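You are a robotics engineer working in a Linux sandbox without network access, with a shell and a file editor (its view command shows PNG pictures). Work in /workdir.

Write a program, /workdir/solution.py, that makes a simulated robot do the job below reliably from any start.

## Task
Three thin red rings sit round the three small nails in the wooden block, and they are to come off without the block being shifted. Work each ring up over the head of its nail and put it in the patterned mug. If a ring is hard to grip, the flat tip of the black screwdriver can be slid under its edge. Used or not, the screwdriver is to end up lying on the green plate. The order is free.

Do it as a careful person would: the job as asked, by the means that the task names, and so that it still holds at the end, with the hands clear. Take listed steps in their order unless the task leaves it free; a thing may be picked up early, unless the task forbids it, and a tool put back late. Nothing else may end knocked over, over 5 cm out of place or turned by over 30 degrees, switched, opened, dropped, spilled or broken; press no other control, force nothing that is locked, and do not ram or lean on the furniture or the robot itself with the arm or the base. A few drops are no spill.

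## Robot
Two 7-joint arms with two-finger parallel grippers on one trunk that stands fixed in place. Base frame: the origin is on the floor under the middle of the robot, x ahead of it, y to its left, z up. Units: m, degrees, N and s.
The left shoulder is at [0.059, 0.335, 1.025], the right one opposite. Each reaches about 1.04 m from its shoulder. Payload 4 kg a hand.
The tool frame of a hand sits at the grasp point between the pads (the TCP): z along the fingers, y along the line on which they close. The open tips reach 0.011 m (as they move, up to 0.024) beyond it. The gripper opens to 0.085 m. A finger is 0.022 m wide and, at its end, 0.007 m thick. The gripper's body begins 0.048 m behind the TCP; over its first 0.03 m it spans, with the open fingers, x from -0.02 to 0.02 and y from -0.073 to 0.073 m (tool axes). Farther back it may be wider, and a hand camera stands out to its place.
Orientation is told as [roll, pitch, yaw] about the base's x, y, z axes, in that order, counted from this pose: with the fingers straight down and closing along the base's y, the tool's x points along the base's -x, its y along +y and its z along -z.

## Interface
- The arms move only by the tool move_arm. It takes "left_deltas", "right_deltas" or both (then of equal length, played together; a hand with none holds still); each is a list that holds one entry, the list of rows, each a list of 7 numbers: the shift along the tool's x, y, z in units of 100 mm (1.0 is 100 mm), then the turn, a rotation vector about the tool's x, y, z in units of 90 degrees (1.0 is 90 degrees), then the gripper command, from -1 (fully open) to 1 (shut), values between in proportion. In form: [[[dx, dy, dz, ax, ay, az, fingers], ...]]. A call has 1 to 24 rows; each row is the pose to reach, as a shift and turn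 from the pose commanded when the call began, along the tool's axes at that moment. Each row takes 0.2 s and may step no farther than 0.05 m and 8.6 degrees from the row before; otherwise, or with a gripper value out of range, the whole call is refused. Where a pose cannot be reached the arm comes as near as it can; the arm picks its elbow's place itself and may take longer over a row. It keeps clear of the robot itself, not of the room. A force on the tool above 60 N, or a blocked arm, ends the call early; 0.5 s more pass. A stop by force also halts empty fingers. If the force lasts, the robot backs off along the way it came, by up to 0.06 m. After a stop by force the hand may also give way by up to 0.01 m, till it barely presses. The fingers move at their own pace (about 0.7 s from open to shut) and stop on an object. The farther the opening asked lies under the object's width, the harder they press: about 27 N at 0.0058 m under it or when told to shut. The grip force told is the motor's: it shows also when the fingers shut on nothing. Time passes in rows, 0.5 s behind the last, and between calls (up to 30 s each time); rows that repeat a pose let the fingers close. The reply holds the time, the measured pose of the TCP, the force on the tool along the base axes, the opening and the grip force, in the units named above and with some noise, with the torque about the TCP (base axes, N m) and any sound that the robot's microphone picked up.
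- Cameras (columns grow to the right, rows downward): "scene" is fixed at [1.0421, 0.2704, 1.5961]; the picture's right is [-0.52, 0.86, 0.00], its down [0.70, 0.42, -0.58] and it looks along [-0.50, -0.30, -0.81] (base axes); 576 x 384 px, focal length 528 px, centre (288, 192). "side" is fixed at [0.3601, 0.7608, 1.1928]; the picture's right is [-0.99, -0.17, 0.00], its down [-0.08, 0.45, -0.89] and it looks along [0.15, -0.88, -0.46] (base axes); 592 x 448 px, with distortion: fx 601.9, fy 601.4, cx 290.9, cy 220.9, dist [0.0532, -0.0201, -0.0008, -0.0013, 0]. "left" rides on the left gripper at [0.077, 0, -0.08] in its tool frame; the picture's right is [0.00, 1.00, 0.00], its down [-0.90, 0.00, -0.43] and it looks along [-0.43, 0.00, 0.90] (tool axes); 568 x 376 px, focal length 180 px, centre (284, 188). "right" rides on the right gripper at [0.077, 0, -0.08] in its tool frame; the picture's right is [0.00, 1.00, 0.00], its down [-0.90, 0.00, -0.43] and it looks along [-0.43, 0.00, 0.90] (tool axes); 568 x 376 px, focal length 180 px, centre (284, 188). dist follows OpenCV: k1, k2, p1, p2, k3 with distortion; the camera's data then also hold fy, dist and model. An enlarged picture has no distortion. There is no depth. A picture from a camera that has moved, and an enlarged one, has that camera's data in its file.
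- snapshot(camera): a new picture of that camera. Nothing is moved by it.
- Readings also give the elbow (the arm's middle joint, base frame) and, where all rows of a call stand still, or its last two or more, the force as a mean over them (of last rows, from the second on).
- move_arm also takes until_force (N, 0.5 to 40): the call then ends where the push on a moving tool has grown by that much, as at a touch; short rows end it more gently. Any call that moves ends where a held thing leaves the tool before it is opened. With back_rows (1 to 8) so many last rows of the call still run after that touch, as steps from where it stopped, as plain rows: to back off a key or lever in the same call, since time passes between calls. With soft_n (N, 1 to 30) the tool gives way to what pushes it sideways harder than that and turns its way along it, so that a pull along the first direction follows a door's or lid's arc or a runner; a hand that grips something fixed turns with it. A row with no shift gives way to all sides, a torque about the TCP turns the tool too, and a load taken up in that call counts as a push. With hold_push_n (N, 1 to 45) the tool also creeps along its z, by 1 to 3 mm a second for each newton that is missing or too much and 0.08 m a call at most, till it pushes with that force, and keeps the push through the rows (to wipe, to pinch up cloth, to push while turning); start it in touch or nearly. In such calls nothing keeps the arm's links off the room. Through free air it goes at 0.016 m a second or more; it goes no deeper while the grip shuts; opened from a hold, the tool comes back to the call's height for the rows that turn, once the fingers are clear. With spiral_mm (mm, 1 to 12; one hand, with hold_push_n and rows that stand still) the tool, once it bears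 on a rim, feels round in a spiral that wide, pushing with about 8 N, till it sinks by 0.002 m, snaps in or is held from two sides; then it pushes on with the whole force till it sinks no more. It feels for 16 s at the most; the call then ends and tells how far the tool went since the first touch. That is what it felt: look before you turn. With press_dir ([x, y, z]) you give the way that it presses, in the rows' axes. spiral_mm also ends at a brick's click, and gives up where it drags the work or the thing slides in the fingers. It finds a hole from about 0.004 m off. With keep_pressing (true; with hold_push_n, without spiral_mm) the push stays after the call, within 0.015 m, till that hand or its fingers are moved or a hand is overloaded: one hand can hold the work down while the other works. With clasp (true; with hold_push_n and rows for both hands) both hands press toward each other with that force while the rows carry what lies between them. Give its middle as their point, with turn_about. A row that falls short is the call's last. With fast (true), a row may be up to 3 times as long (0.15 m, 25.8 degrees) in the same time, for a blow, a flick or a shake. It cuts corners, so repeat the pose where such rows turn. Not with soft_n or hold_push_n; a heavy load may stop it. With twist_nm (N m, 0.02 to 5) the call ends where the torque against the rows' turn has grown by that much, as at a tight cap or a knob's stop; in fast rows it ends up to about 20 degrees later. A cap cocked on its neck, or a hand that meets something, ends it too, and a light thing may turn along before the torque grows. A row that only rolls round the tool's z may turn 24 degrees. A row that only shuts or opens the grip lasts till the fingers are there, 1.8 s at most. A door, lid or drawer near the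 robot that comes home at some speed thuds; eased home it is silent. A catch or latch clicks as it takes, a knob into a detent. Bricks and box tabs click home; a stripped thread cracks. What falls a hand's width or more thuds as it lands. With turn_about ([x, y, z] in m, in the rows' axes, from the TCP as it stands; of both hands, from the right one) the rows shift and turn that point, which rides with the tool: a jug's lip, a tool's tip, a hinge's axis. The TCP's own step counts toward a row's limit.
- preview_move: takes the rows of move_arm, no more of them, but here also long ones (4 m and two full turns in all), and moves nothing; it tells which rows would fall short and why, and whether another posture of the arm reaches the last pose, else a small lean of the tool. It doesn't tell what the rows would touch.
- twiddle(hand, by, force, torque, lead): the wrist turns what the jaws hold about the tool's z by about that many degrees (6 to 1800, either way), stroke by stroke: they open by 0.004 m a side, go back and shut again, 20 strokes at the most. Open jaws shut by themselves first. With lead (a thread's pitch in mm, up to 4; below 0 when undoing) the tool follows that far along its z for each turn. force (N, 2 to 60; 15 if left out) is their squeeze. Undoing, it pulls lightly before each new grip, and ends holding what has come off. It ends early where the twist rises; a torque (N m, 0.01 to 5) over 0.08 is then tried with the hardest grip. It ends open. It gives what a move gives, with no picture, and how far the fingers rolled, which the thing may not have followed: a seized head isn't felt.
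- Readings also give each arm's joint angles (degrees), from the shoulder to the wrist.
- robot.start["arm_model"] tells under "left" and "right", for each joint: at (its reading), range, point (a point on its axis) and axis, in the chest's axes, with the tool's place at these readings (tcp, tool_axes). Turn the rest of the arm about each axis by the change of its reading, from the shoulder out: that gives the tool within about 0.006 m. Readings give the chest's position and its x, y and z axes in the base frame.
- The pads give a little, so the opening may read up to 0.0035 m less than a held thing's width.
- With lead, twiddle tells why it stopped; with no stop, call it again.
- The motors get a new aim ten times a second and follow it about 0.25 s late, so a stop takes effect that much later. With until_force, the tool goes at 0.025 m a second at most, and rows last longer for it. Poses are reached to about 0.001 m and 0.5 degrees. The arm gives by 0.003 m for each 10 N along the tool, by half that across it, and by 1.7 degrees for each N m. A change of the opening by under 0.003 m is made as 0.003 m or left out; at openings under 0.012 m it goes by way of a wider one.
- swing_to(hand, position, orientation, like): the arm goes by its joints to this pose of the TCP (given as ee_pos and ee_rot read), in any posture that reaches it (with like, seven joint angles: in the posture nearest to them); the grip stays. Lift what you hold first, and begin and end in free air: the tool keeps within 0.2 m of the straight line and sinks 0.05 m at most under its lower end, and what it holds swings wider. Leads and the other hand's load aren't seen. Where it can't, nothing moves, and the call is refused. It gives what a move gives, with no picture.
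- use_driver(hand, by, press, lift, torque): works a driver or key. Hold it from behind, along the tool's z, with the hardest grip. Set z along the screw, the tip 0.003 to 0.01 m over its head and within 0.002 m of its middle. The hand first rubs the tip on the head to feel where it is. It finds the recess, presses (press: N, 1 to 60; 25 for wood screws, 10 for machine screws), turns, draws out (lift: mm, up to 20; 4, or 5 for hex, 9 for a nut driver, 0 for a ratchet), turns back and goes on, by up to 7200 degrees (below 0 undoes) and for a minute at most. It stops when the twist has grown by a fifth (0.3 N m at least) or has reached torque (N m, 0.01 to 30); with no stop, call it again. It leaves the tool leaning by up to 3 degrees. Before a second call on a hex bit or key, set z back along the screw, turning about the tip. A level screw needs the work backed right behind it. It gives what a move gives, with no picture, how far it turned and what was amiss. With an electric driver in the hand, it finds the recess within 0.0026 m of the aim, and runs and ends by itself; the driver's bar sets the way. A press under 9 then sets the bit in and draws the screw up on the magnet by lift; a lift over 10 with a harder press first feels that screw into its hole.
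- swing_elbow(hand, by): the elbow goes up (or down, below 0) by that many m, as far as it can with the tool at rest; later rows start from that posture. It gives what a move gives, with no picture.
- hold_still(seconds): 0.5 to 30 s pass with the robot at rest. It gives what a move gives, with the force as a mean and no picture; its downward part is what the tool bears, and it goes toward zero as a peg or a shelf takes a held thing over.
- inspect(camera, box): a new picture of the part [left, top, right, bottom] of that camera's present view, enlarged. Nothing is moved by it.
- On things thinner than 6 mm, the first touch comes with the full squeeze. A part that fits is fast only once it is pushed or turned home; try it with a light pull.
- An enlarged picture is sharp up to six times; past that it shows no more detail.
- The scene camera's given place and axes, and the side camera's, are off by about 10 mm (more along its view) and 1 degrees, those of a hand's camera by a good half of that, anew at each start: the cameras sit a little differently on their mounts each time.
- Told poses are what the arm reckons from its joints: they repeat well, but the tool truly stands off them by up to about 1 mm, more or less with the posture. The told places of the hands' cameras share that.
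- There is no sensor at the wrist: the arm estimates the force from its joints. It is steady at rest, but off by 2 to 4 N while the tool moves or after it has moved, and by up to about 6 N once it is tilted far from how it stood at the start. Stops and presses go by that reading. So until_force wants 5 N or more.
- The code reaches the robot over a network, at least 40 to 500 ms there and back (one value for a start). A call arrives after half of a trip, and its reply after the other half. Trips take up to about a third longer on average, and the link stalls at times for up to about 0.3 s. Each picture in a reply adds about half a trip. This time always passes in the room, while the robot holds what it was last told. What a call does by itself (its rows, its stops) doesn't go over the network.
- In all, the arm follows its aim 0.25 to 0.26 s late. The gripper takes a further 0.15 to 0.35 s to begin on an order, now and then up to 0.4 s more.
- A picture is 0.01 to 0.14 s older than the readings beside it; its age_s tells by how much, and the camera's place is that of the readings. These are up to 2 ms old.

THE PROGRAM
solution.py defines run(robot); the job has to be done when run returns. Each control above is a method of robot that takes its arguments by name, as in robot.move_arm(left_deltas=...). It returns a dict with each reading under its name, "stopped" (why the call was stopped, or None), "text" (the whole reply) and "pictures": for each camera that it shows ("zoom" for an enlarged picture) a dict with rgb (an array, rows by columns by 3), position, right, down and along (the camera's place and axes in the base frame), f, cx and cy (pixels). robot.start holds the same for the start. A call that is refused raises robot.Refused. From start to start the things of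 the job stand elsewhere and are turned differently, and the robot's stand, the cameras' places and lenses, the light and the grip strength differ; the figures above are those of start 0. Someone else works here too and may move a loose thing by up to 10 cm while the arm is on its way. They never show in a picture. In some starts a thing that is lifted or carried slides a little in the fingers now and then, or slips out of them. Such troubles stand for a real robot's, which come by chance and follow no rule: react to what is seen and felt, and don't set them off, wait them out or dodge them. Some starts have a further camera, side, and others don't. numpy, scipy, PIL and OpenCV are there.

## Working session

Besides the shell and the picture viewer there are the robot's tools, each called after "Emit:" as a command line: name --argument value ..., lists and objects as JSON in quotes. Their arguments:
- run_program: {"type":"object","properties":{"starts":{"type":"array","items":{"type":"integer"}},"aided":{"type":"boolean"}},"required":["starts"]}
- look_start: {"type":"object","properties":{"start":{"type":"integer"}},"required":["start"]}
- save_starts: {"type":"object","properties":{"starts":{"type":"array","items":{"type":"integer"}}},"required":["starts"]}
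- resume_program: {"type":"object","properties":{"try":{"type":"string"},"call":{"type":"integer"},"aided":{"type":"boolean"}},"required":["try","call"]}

Start 0 reads:
time: 0.0
left_ee_pos: [0.4676, 0.2782, 1.0333]
left_ee_rot: [0.0, -0.1, 0.2]
left_wrist_force: [0.0, 0.0, 0.0]
left_torque: [0.0, 0.0, 0.0]
left_grip_width: 0.0853
left_finger_force: 0.1
left_joint angles: [-9.6, 16.5, -22.2, 90.7, 6.4, 74.0, 166.2]
left_elbow: [0.175, 0.355, 1.4289]
right_ee_pos: [0.528, -0.127, 1.0197]
right_ee_rot: [0.1, 0.0, 0.0]
right_wrist_force: [0.0, 0.0, 0.0]
right_torque: [0.0, 0.0, 0.0]
right_grip_width: 0.0853
right_finger_force: 0.0
right_joint angles: [2.3, 33.7, -38.2, 72.2, 20.2, 80.7, 141.1]
right_elbow: [0.29, -0.3269, 1.377]
chest position: [-0.0, 0.0001, 1.0247]
chest axes: [[1.0, 0.0002, 0.0], [-0.0002, 1.0, 0.0], [0.0, 0.0, 1.0]]
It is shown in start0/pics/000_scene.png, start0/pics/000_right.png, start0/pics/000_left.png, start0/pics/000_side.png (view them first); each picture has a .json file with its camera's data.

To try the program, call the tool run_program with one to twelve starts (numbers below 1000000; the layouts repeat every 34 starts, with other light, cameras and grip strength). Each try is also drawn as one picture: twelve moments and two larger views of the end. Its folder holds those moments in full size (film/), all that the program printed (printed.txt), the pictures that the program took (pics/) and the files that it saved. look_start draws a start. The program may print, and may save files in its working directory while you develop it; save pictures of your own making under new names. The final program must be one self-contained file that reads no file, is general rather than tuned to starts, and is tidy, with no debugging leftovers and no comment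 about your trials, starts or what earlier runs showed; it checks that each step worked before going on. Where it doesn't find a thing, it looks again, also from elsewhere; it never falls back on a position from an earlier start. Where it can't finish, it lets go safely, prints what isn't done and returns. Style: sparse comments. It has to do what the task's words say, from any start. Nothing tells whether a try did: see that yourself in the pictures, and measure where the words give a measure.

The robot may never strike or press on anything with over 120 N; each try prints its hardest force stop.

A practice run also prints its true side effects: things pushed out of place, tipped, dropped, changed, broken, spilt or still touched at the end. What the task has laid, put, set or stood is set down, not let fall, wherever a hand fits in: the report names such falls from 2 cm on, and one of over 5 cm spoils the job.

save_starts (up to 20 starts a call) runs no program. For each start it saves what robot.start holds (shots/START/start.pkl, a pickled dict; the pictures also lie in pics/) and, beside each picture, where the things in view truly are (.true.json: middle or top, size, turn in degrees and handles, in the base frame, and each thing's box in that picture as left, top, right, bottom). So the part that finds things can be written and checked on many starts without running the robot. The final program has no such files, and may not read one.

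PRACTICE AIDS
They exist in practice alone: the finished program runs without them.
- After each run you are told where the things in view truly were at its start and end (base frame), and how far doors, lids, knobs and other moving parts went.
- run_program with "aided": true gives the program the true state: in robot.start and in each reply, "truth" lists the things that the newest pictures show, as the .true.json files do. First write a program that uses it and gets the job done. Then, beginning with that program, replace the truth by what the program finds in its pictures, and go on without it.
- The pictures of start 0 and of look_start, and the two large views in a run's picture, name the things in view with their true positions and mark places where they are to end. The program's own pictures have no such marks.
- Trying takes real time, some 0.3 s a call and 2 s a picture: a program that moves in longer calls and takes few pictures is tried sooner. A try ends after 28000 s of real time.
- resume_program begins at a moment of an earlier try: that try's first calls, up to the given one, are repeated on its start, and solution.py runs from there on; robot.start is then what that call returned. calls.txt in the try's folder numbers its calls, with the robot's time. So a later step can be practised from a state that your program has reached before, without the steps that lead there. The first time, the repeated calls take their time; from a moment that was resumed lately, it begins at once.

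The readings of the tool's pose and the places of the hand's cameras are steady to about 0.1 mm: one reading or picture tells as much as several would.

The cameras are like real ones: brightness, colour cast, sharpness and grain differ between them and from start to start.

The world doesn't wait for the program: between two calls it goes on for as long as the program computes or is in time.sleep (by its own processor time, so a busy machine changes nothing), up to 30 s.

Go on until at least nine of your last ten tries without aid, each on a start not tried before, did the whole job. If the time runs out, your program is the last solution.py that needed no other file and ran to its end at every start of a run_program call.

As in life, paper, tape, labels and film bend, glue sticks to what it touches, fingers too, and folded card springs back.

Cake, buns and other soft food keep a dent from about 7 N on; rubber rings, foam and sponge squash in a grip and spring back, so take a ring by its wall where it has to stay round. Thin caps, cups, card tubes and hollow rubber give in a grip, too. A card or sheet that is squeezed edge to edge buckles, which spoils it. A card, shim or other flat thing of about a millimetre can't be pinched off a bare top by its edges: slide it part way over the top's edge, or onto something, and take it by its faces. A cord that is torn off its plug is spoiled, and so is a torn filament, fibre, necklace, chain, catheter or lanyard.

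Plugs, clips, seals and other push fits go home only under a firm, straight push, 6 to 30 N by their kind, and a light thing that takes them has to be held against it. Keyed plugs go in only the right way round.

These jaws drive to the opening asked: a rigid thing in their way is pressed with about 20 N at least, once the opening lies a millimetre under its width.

```bash
cd /workdir; ls -laR . | head -50; cat start0/pics/*.json; python3 -c "import cv2, numpy, scipy; print(cv2.__version__, numpy.__version__, scipy.__version__)"; nproc; free -g
```

```text
.:
total 16
drwxr-xr-x  4 agent agent 4096 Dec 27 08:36 .
drwxr-xr-x 22 root  root  4096 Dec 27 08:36 ..
drwxr-xr-x  2 agent agent 4096 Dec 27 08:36 pics
drwxr-xr-x  3 agent agent 4096 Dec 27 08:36 start0

./pics:
total 8
drwxr-xr-x 2 agent agent 4096 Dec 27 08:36 .
drwxr-xr-x 4 agent agent 4096 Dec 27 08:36 ..

./start0:
total 12
drwxr-xr-x 3 agent agent 4096 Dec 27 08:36 .
drwxr-xr-x 4 agent agent 4096 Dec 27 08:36 ..
drwxr-xr-x 2 agent agent 4096 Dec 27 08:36 pics

./start0/pics:
total 1212
drwxr-xr-x 2 agent agent   4096 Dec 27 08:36 .
drwxr-xr-x 3 agent agent   4096 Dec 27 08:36 ..
-rw-r--r-- 1 agent agent    194 Jan  1  1970 000_left.json
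-rw-r--r-- 1 agent agent 291975 Jan  1  1970 000_left.png
-rw-r--r-- 1 agent agent    193 Jan  1  1970 000_right.json
-rw-r--r-- 1 agent agent 272297 Jan  1  1970 000_right.png
-rw-r--r-- 1 agent agent    196 Jan  1  1970 000_scene.json
-rw-r--r-- 1 agent agent 313947 Jan  1  1970 000_scene.png
-rw-r--r-- 1 agent agent    278 Jan  1  1970 000_side.json
-rw-r--r-- 1 agent agent 330890 Jan  1  1970 000_side.png
{"position": [0.3912, 0.2774, 1.1133], "right": [-0.0052, 1.0, -0.0001], "down": [0.9025, 0.0047, 0.4307], "along": [0.4307, 0.0022, -0.9025], "f": 180.5, "cx": 284.0, "cy": 188.0, "age_s": 0.1}{"position": [0.4506, -0.1275, 1.0996], "right": [-0.0007, 1.0, 0.0017], "down": [0.9028, -0.0001, 0.43], "along": [0.43, 0.0019, -0.9028], "f": 180.5, "cx": 284.0, "cy": 188.0, "age_s": 0.131}{"position": [1.0421, 0.2704, 1.5961], "right": [-0.5162, 0.8565, 0.0], "down": [0.6957, 0.4193, -0.5832], "along": [-0.4995, -0.301, -0.8123], "f": 527.5, "cx": 288.0, "cy": 192.0, "age_s": 0.11}{"position": [0.3601, 0.7608, 1.1928], "right": [-0.9861, -0.166, 0.0], "down": [-0.0765, 0.4547, -0.8874], "along": [0.1473, -0.8751, -0.4611], "f": 601.9, "cx": 290.9, "cy": 220.9, "fy": 601.4, "dist": [0.0532, -0.0201, -0.0008, -0.0013, 0], "model": "radial", "age_s": 0.133}4.12.0 2.3.5 1.16.1
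2
               total        used        free      shared  buff/cache   available
Mem:               3           0           3           0           0           3
Swap:              0           0           0
```

View /workdir/start0/pics/000_scene.png

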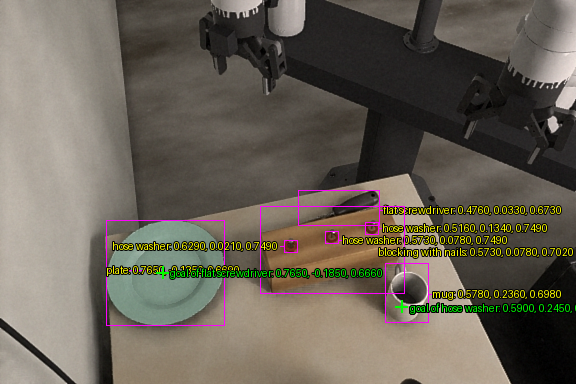

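View /workdir/start0/pics/000_right.png

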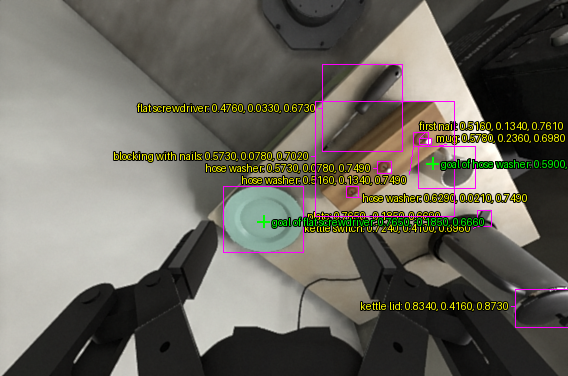

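View /workdir/start0/pics/000_left.png

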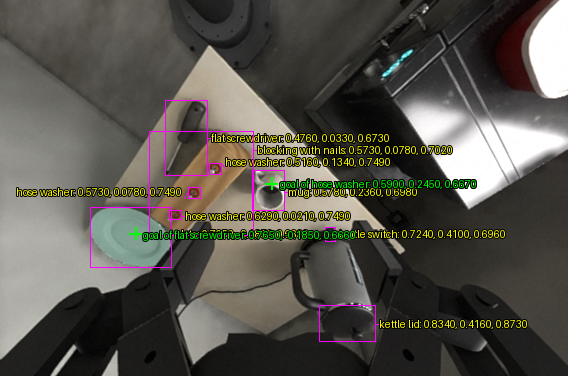

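View /workdir/start0/pics/000_side.png

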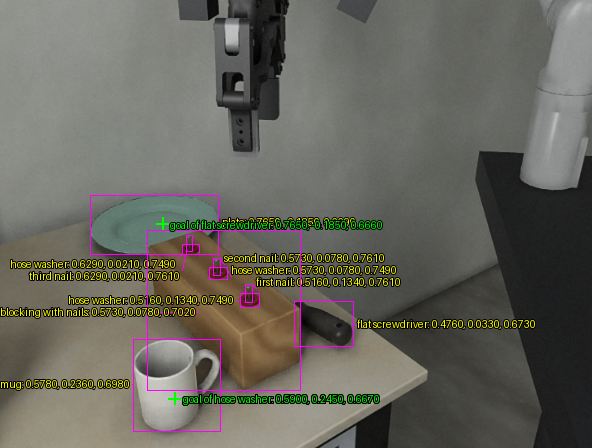

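Emit:
save_starts --starts '[0,1,2,3,4,5,6,7,8,9,10,11,12,13,14,15,16,17,18,19]'

```text
shots/0: start.pkl, pics/000_scene.true.json, pics/000_right.true.json, pics/000_left.true.json, pics/000_side.true.json
shots/1: start.pkl, pics/000_scene.true.json, pics/000_right.true.json, pics/000_left.true.json, pics/000_side.true.json
shots/2: start.pkl, pics/000_scene.true.json, pics/000_right.true.json, pics/000_left.true.json, pics/000_side.true.json
shots/3: start.pkl, pics/000_scene.true.json, pics/000_right.true.json, pics/000_left.true.json, pics/000_side.true.json
shots/4: start.pkl, pics/000_scene.true.json, pics/000_right.true.json, pics/000_left.true.json, pics/000_side.true.json
shots/5: start.pkl, pics/000_scene.true.json, pics/000_right.true.json, pics/000_left.true.json, pics/000_side.true.json
shots/6: start.pkl, pics/000_scene.true.json, pics/000_right.true.json, pics/000_left.true.json, pics/000_side.true.json
shots/7: start.pkl, pics/000_scene.true.json, pics/000_right.true.json, pics/000_left.true.json, pics/000_side.true.json
shots/8: start.pkl, pics/000_scene.true.json, pics/000_right.true.json, pics/000_left.true.json, pics/000_side.true.json
shots/9: start.pkl, pics/000_scene.true.json, pics/000_right.true.json, pics/000_left.true.json, pics/000_side.true.json
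shots/10: start.pkl, pics/000_scene.true.json, pics/000_right.true.json, pics/000_left.true.json, pics/000_side.true.json
shots/11: start.pkl, pics/000_scene.true.json, pics/000_right.true.json, pics/000_left.true.json, pics/000_side.true.json
shots/12: start.pkl, pics/000_scene.true.json, pics/000_right.true.json, pics/000_left.true.json, pics/000_side.true.json
shots/13: start.pkl, pics/000_scene.true.json, pics/000_right.true.json, pics/000_left.true.json, pics/000_side.true.json
shots/14: start.pkl, pics/000_scene.true.json, pics/000_right.true.json, pics/000_left.true.json, pics/000_side.true.json
shots/15: start.pkl, pics/000_scene.true.json, pics/000_right.true.json, pics/000_left.true.json, pics/000_side.true.json
shots/16: start.pkl, pics/000_scene.true.json, pics/000_right.true.json, pics/000_left.true.json, pics/000_side.true.json
shots/17: start.pkl, pics/000_scene.true.json, pics/000_right.true.json, pics/000_left.true.json, pics/000_side.true.json
shots/18: start.pkl, pics/000_scene.true.json, pics/000_right.true.json, pics/000_left.true.json, pics/000_side.true.json
shots/19: start.pkl, pics/000_scene.true.json, pics/000_right.true.json, pics/000_left.true.json, pics/000_side.true.json
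```

Emit:
save_starts --starts '[20,21,22,23,24,25,26,27,28,29,30,31,32,33]'

```text
shots/20: start.pkl, pics/000_scene.true.json, pics/000_right.true.json, pics/000_left.true.json, pics/000_side.true.json
shots/21: start.pkl, pics/000_scene.true.json, pics/000_right.true.json, pics/000_left.true.json, pics/000_side.true.json
shots/22: start.pkl, pics/000_scene.true.json, pics/000_right.true.json, pics/000_left.true.json, pics/000_side.true.json
shots/23: start.pkl, pics/000_scene.true.json, pics/000_right.true.json, pics/000_left.true.json, pics/000_side.true.json
shots/24: start.pkl, pics/000_scene.true.json, pics/000_right.true.json, pics/000_left.true.json, pics/000_side.true.json
shots/25: start.pkl, pics/000_scene.true.json, pics/000_right.true.json, pics/000_left.true.json, pics/000_side.true.json
shots/26: start.pkl, pics/000_scene.true.json, pics/000_right.true.json, pics/000_left.true.json, pics/000_side.true.json
shots/27: start.pkl, pics/000_scene.true.json, pics/000_right.true.json, pics/000_left.true.json, pics/000_side.true.json
shots/28: start.pkl, pics/000_scene.true.json, pics/000_right.true.json, pics/000_left.true.json, pics/000_side.true.json
shots/29: start.pkl, pics/000_scene.true.json, pics/000_right.true.json, pics/000_left.true.json, pics/000_side.true.json
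shots/30: start.pkl, pics/000_scene.true.json, pics/000_right.true.json, pics/000_left.true.json, pics/000_side.true.json
shots/31: start.pkl, pics/000_scene.true.json, pics/000_right.true.json, pics/000_left.true.json, pics/000_side.true.json
shots/32: start.pkl, pics/000_scene.true.json, pics/000_right.true.json, pics/000_left.true.json, pics/000_side.true.json
shots/33: start.pkl, pics/000_scene.true.json, pics/000_right.true.json, pics/000_left.true.json, pics/000_side.true.json
```

```bash
cd /workdir; ls shots/0 shots/0/pics shots/1/pics; cat shots/0/pics/000_side.true.json; echo; cat shots/0/pics/000_left.true.json; python3 -c "
import pickle
s=pickle.load(open('shots/0/start.pkl','rb'))
for k,v in s.items():
    if k=='pictures':
        for c,p in v.items(): print(c,{a:(b if a!='rgb' else b.shape) for a,b in p.items()})
    else: print(k,repr(v))
"
```

```text
shots/0:
pics
start.pkl

shots/0/pics:
000_left.json
000_left.png
000_left.true.json
000_right.json
000_right.png
000_right.true.json
000_scene.json
000_scene.png
000_scene.true.json
000_side.json
000_side.png
000_side.true.json

shots/1/pics:
000_left.json
000_left.png
000_left.true.json
000_right.json
000_right.png
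000_right.true.json
000_scene.json
000_scene.png
000_scene.true.json
000_side.json
000_side.png
000_side.true.json
{"time_s": 0.0, "things": [{"name": "hose washer", "centre": [0.516, 0.134, 0.749], "size": [0.025, 0.025, 0.004], "yaw": -135.0, "tilt": 0, "foot_top_z": [0.747, 0.75], "box": [240, 293, 259, 307]}, {"name": "mug", "centre": [0.578, 0.236, 0.698], "size": [0.098, 0.066, 0.081], "yaw": -143.0, "tilt": 0, "foot_top_z": [0.658, 0.739], "handles": [[0.542, 0.209, 0.705]], "box": [133, 339, 220, 431]}, {"name": "hose washer", "centre": [0.573, 0.078, 0.749], "size": [0.025, 0.025, 0.004], "yaw": -135.0, "tilt": 0, "foot_top_z": [0.747, 0.75], "box": [209, 267, 227, 279]}, {"name": "hose washer", "centre": [0.629, 0.021, 0.749], "size": [0.025, 0.025, 0.004], "yaw": -90.0, "tilt": 0, "foot_top_z": [0.747, 0.75], "box": [182, 244, 199, 254]}, {"name": "flat screwdriver", "centre": [0.476, 0.033, 0.673], "size": [0.214, 0.034, 0.031], "yaw": -37.0, "tilt": 0, "foot_top_z": [0.658, 0.689], "handles": [[0.428, 0.07, 0.673]], "box": [294, 301, 353, 346]}, {"name": "plate", "centre": [0.765, -0.185, 0.669], "size": [0.23, 0.23, 0.022], "yaw": 171.0, "tilt": 0, "foot_top_z": [0.658, 0.68], "box": [90, 195, 218, 254]}, {"name": "first nail", "centre": [0.516, 0.134, 0.761], "moves": "slides", "axis": [0.0, 0.0, -1.0], "now": 0.0, "shut_open": [0.0, 0.022], "box": [245, 284, 252, 302]}, {"name": "third nail", "centre": [0.629, 0.021, 0.761], "moves": "slides", "axis": [0.0, 0.0, -1.0], "now": 0.0, "shut_open": [0.0, 0.022], "box": [186, 235, 192, 251]}, {"name": "second nail", "centre": [0.573, 0.078, 0.761], "moves": "slides", "axis": [0.0, 0.0, -1.0], "now": 0.0, "shut_open": [0.0, 0.022], "box": [213, 258, 220, 275]}, {"name": "blocking with nails", "centre": [0.573, 0.078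, 0.702], "size": [0.089, 0.26, 0.089], "yaw": -135.0, "tilt": 0, "foot_top_z": [0.658, 0.747], "box": [147, 230, 300, 390]}, {"name": "kettle lid", "centre": [0.834, 0.416, 0.873], "handles": [[0.84, 0.431, 0.896]], "moves": "turns", "axis": [0.91, -0.42, 0.0], "pivot": [0.809, 0.364, 0.873], "now": -0.0, "shut_open": [0.0, 82.0]}, {"name": "kettle switch", "centre": [0.724, 0.41, 0.696], "handles": [[0.719, 0.41, 0.7]], "moves": "turns", "axis": [0.09, -1.0, 0.0], "pivot": [0.763, 0.413, 0.696], "now": 0.0, "shut_open": [0.0, 14.0]}]}
{"time_s": 0.0, "things": [{"name": "hose washer", "centre": [0.516, 0.134, 0.749], "size": [0.025, 0.025, 0.004], "yaw": -135.0, "tilt": 0, "foot_top_z": [0.747, 0.75], "box": [209, 163, 221, 174]}, {"name": "mug", "centre": [0.578, 0.236, 0.698], "size": [0.098, 0.066, 0.081], "yaw": -143.0, "tilt": 0, "foot_top_z": [0.658, 0.739], "handles": [[0.542, 0.209, 0.705]], "box": [252, 170, 284, 210]}, {"name": "hose washer", "centre": [0.573, 0.078, 0.749], "size": [0.025, 0.025, 0.004], "yaw": -135.0, "tilt": 0, "foot_top_z": [0.747, 0.75], "box": [188, 187, 200, 198]}, {"name": "hose washer", "centre": [0.629, 0.021, 0.749], "size": [0.025, 0.025, 0.004], "yaw": -90.0, "tilt": 0, "foot_top_z": [0.747, 0.75], "box": [169, 210, 181, 219]}, {"name": "flat screwdriver", "centre": [0.476, 0.033, 0.673], "size": [0.214, 0.034, 0.031], "yaw": -37.0, "tilt": 0, "foot_top_z": [0.658, 0.689], "handles": [[0.428, 0.07, 0.673]], "box": [165, 100, 207, 175]}, {"name": "plate", "centre": [0.765, -0.185, 0.669], "size": [0.23, 0.23, 0.022], "yaw": 171.0, "tilt": 0, "foot_top_z": [0.658, 0.68], "box": [90, 207, 171, 267]}, {"name": "first nail", "centre": [0.516, 0.134, 0.761], "moves": "slides", "axis": [0.0, 0.0, -1.0], "now": 0.0, "shut_open": [0.0, 0.022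]}, {"name": "third nail", "centre": [0.629, 0.021, 0.761], "moves": "slides", "axis": [0.0, 0.0, -1.0], "now": 0.0, "shut_open": [0.0, 0.022]}, {"name": "second nail", "centre": [0.573, 0.078, 0.761], "moves": "slides", "axis": [0.0, 0.0, -1.0], "now": 0.0, "shut_open": [0.0, 0.022]}, {"name": "blocking with nails", "centre": [0.573, 0.078, 0.702], "size": [0.089, 0.26, 0.089], "yaw": -135.0, "tilt": 0, "foot_top_z": [0.658, 0.747], "box": [149, 131, 253, 235]}, {"name": "kettle lid", "centre": [0.834, 0.416, 0.873], "handles": [[0.84, 0.431, 0.896]], "moves": "turns", "axis": [0.91, -0.42, 0.0], "pivot": [0.809, 0.364, 0.873], "now": -0.0, "shut_open": [0.0, 82.0], "box": [319, 305, 375, 341]}, {"name": "kettle switch", "centre": [0.724, 0.41, 0.696], "handles": [[0.719, 0.41, 0.7]], "moves": "turns", "axis": [0.09, -1.0, 0.0], "pivot": [0.763, 0.413, 0.696], "now": 0.0, "shut_open": [0.0, 14.0], "box": [325, 227, 335, 241]}]}stopped None
text 'time: 0.0\nleft_ee_pos: [0.4676, 0.2782, 1.0333]\nleft_ee_rot: [0.0, -0.1, 0.2]\nleft_wrist_force: [0.0, 0.0, 0.0]\nleft_torque: [0.0, 0.0, 0.0]\nleft_grip_width: 0.0853\nleft_finger_force: 0.1\nleft_joint angles: [-9.6, 16.5, -22.2, 90.7, 6.4, 74.0, 166.2]\nleft_elbow: [0.175, 0.355, 1.4289]\nright_ee_pos: [0.528, -0.127, 1.0197]\nright_ee_rot: [0.1, 0.0, 0.0]\nright_wrist_force: [0.0, 0.0, 0.0]\nright_torque: [0.0, 0.0, 0.0]\nright_grip_width: 0.0853\nright_finger_force: 0.0\nright_joint angles: [2.3, 33.7, -38.2, 72.2, 20.2, 80.7, 141.1]\nright_elbow: [0.29, -0.3269, 1.377]\nchest position: [-0.0, 0.0001, 1.0247]\nchest axes: [[1.0, 0.0002, 0.0], [-0.0002, 1.0, 0.0], [0.0, 0.0, 1.0]]'
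time 0.0
left_ee_pos [0.4676, 0.2782, 1.0333]
left_ee_rot [0.0, -0.1, 0.2]
left_wrist_force [0.0, 0.0, 0.0]
left_torque [0.0, 0.0, 0.0]
left_grip_width 0.0853
left_finger_force 0.1
left_joint angles [-9.6, 16.5, -22.2, 90.7, 6.4, 74.0, 166.2]
left_elbow [0.175, 0.355, 1.4289]
right_ee_pos [0.528, -0.127, 1.0197]
right_ee_rot [0.1, 0.0, 0.0]
right_wrist_force [0.0, 0.0, 0.0]
right_torque [0.0, 0.0, 0.0]
right_grip_width 0.0853
right_finger_force 0.0
right_joint angles [2.3, 33.7, -38.2, 72.2, 20.2, 80.7, 141.1]
right_elbow [0.29, -0.3269, 1.377]
chest position [-0.0, 0.0001, 1.0247]
chest axes [[1.0, 0.0002, 0.0], [-0.0002, 1.0, 0.0], [0.0, 0.0, 1.0]]
scene {'position': array([1.0421, 0.2704, 1.5961]), 'right': array([-0.5162,  0.8565,  0.    ]), 'down': array([ 0.6957,  0.4193, -0.5832]), 'along': array([-0.4995, -0.301 , -0.8123]), 'f': 527.5, 'cx': 288.0, 'cy': 192.0, 'age_s': 0.11, 'rgb': (384, 576, 3)}
right {'position': array([ 0.4506, -0.1275,  1.0996]), 'right': array([-7.0e-04,  1.0e+00,  1.7e-03]), 'down': array([ 9.028e-01, -1.000e-04,  4.300e-01]), 'along': array([ 0.43  ,  0.0019, -0.9028]), 'f': 180.5, 'cx': 284.0, 'cy': 188.0, 'age_s': 0.131, 'rgb': (376, 568, 3)}
left {'position': array([0.3912, 0.2774, 1.1133]), 'right': array([-5.2e-03,  1.0e+00, -1.0e-04]), 'down': array([0.9025, 0.0047, 0.4307]), 'along': array([ 0.4307,  0.0022, -0.9025]), 'f': 180.5, 'cx': 284.0, 'cy': 188.0, 'age_s': 0.1, 'rgb': (376, 568, 3)}
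side {'position': array([0.3601, 0.7608, 1.1928]), 'right': array([-0.9861, -0.166 ,  0.    ]), 'down': array([-0.0765,  0.4547, -0.8874]), 'along': array([ 0.1473, -0.8751, -0.4611]), 'f': 601.9, 'cx': 290.9, 'cy': 220.9, 'fy': 601.4, 'dist': array([ 0.0532, -0.0201, -0.0008, -0.0013,  0.    ]), 'model': 'radial', 'age_s': 0.133, 'rgb': (448, 592, 3)}
arm_model {'left': {'at': [-9.61, 16.55, -22.2, 90.7, 6.45, 73.95, 166.24], 'range': [[-175.0, 175.0], [-126.0, 126.0], [-175.0, 175.0], [2.0, 145.0], [-175.0, 175.0], [-117.0, 117.0], [-175.0, 175.0]], 'point': [[0.06, 0.33, -0.1284], [0.0591, 0.3353, 0.0], [0.1171, 0.3516, 0.2017], [0.1749, 0.3554, 0.404], [0.3684, 0.3023, 0.3473], [0.4674, 0.2783, 0.3182], [0.4676, 0.2781, 0.1507]], 'axis': [[0.0, 0.0, -1.0], [-0.1669, 0.986, 0.0], [0.2808, 0.0475, 0.9586], [0.2026, 0.9733, -0.1076], [0.9347, -0.2249, -0.2753], [0.2341, 0.9722, 0.0003], [0.0012, 0.0, -1.0]], 'slides': [False, False, False, False, False, False, False], 'tcp': [0.4677, 0.2781, 0.0087], 'tool_axes': [[-1.0, -0.0038, -0.0012], [-0.0038, 1.0, 0.0], [0.0012, 0.0, -1.0]]}, 'right': {'at': [2.3, 33.67, -38.16, 72.16, 20.24, 80.71, 141.1], 'range': [[-175.0, 175.0], [-126.0, 126.0], [-175.0, 175.0], [2.0, 145.0], [-175.0, 175.0], [-117.0, 117.0], [-175.0, 175.0]], 'point': [[0.06, -0.33, -0.1284], [0.0602, -0.3354, 0.0], [0.177, -0.3371, 0.1751], [0.2901, -0.3275, 0.3524], [0.4468, -0.1935, 0.3212], [0.5281, -0.1277, 0.3042], [0.528, -0.1273, 0.1368]], 'axis': [[0.0, 0.0, 1.0], [-0.0401, 0.9992, 0.0], [-0.5539, -0.0223, -0.8323], [-0.5454, 0.765, 0.3426], [-0.7685, -0.6195, 0.16], [-0.6275, 0.7786, 0.0011], [-0.0004, -0.0017, 1.0]], 'slides': [False, False, False, False, False, False, False], 'tcp': [0.5281, -0.1271, -0.0053], 'tool_axes': [[-1.0, 0.0006, -0.0004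], [0.0006, 1.0, 0.0017], [0.0004, 0.0017, -1.0]]}}
```

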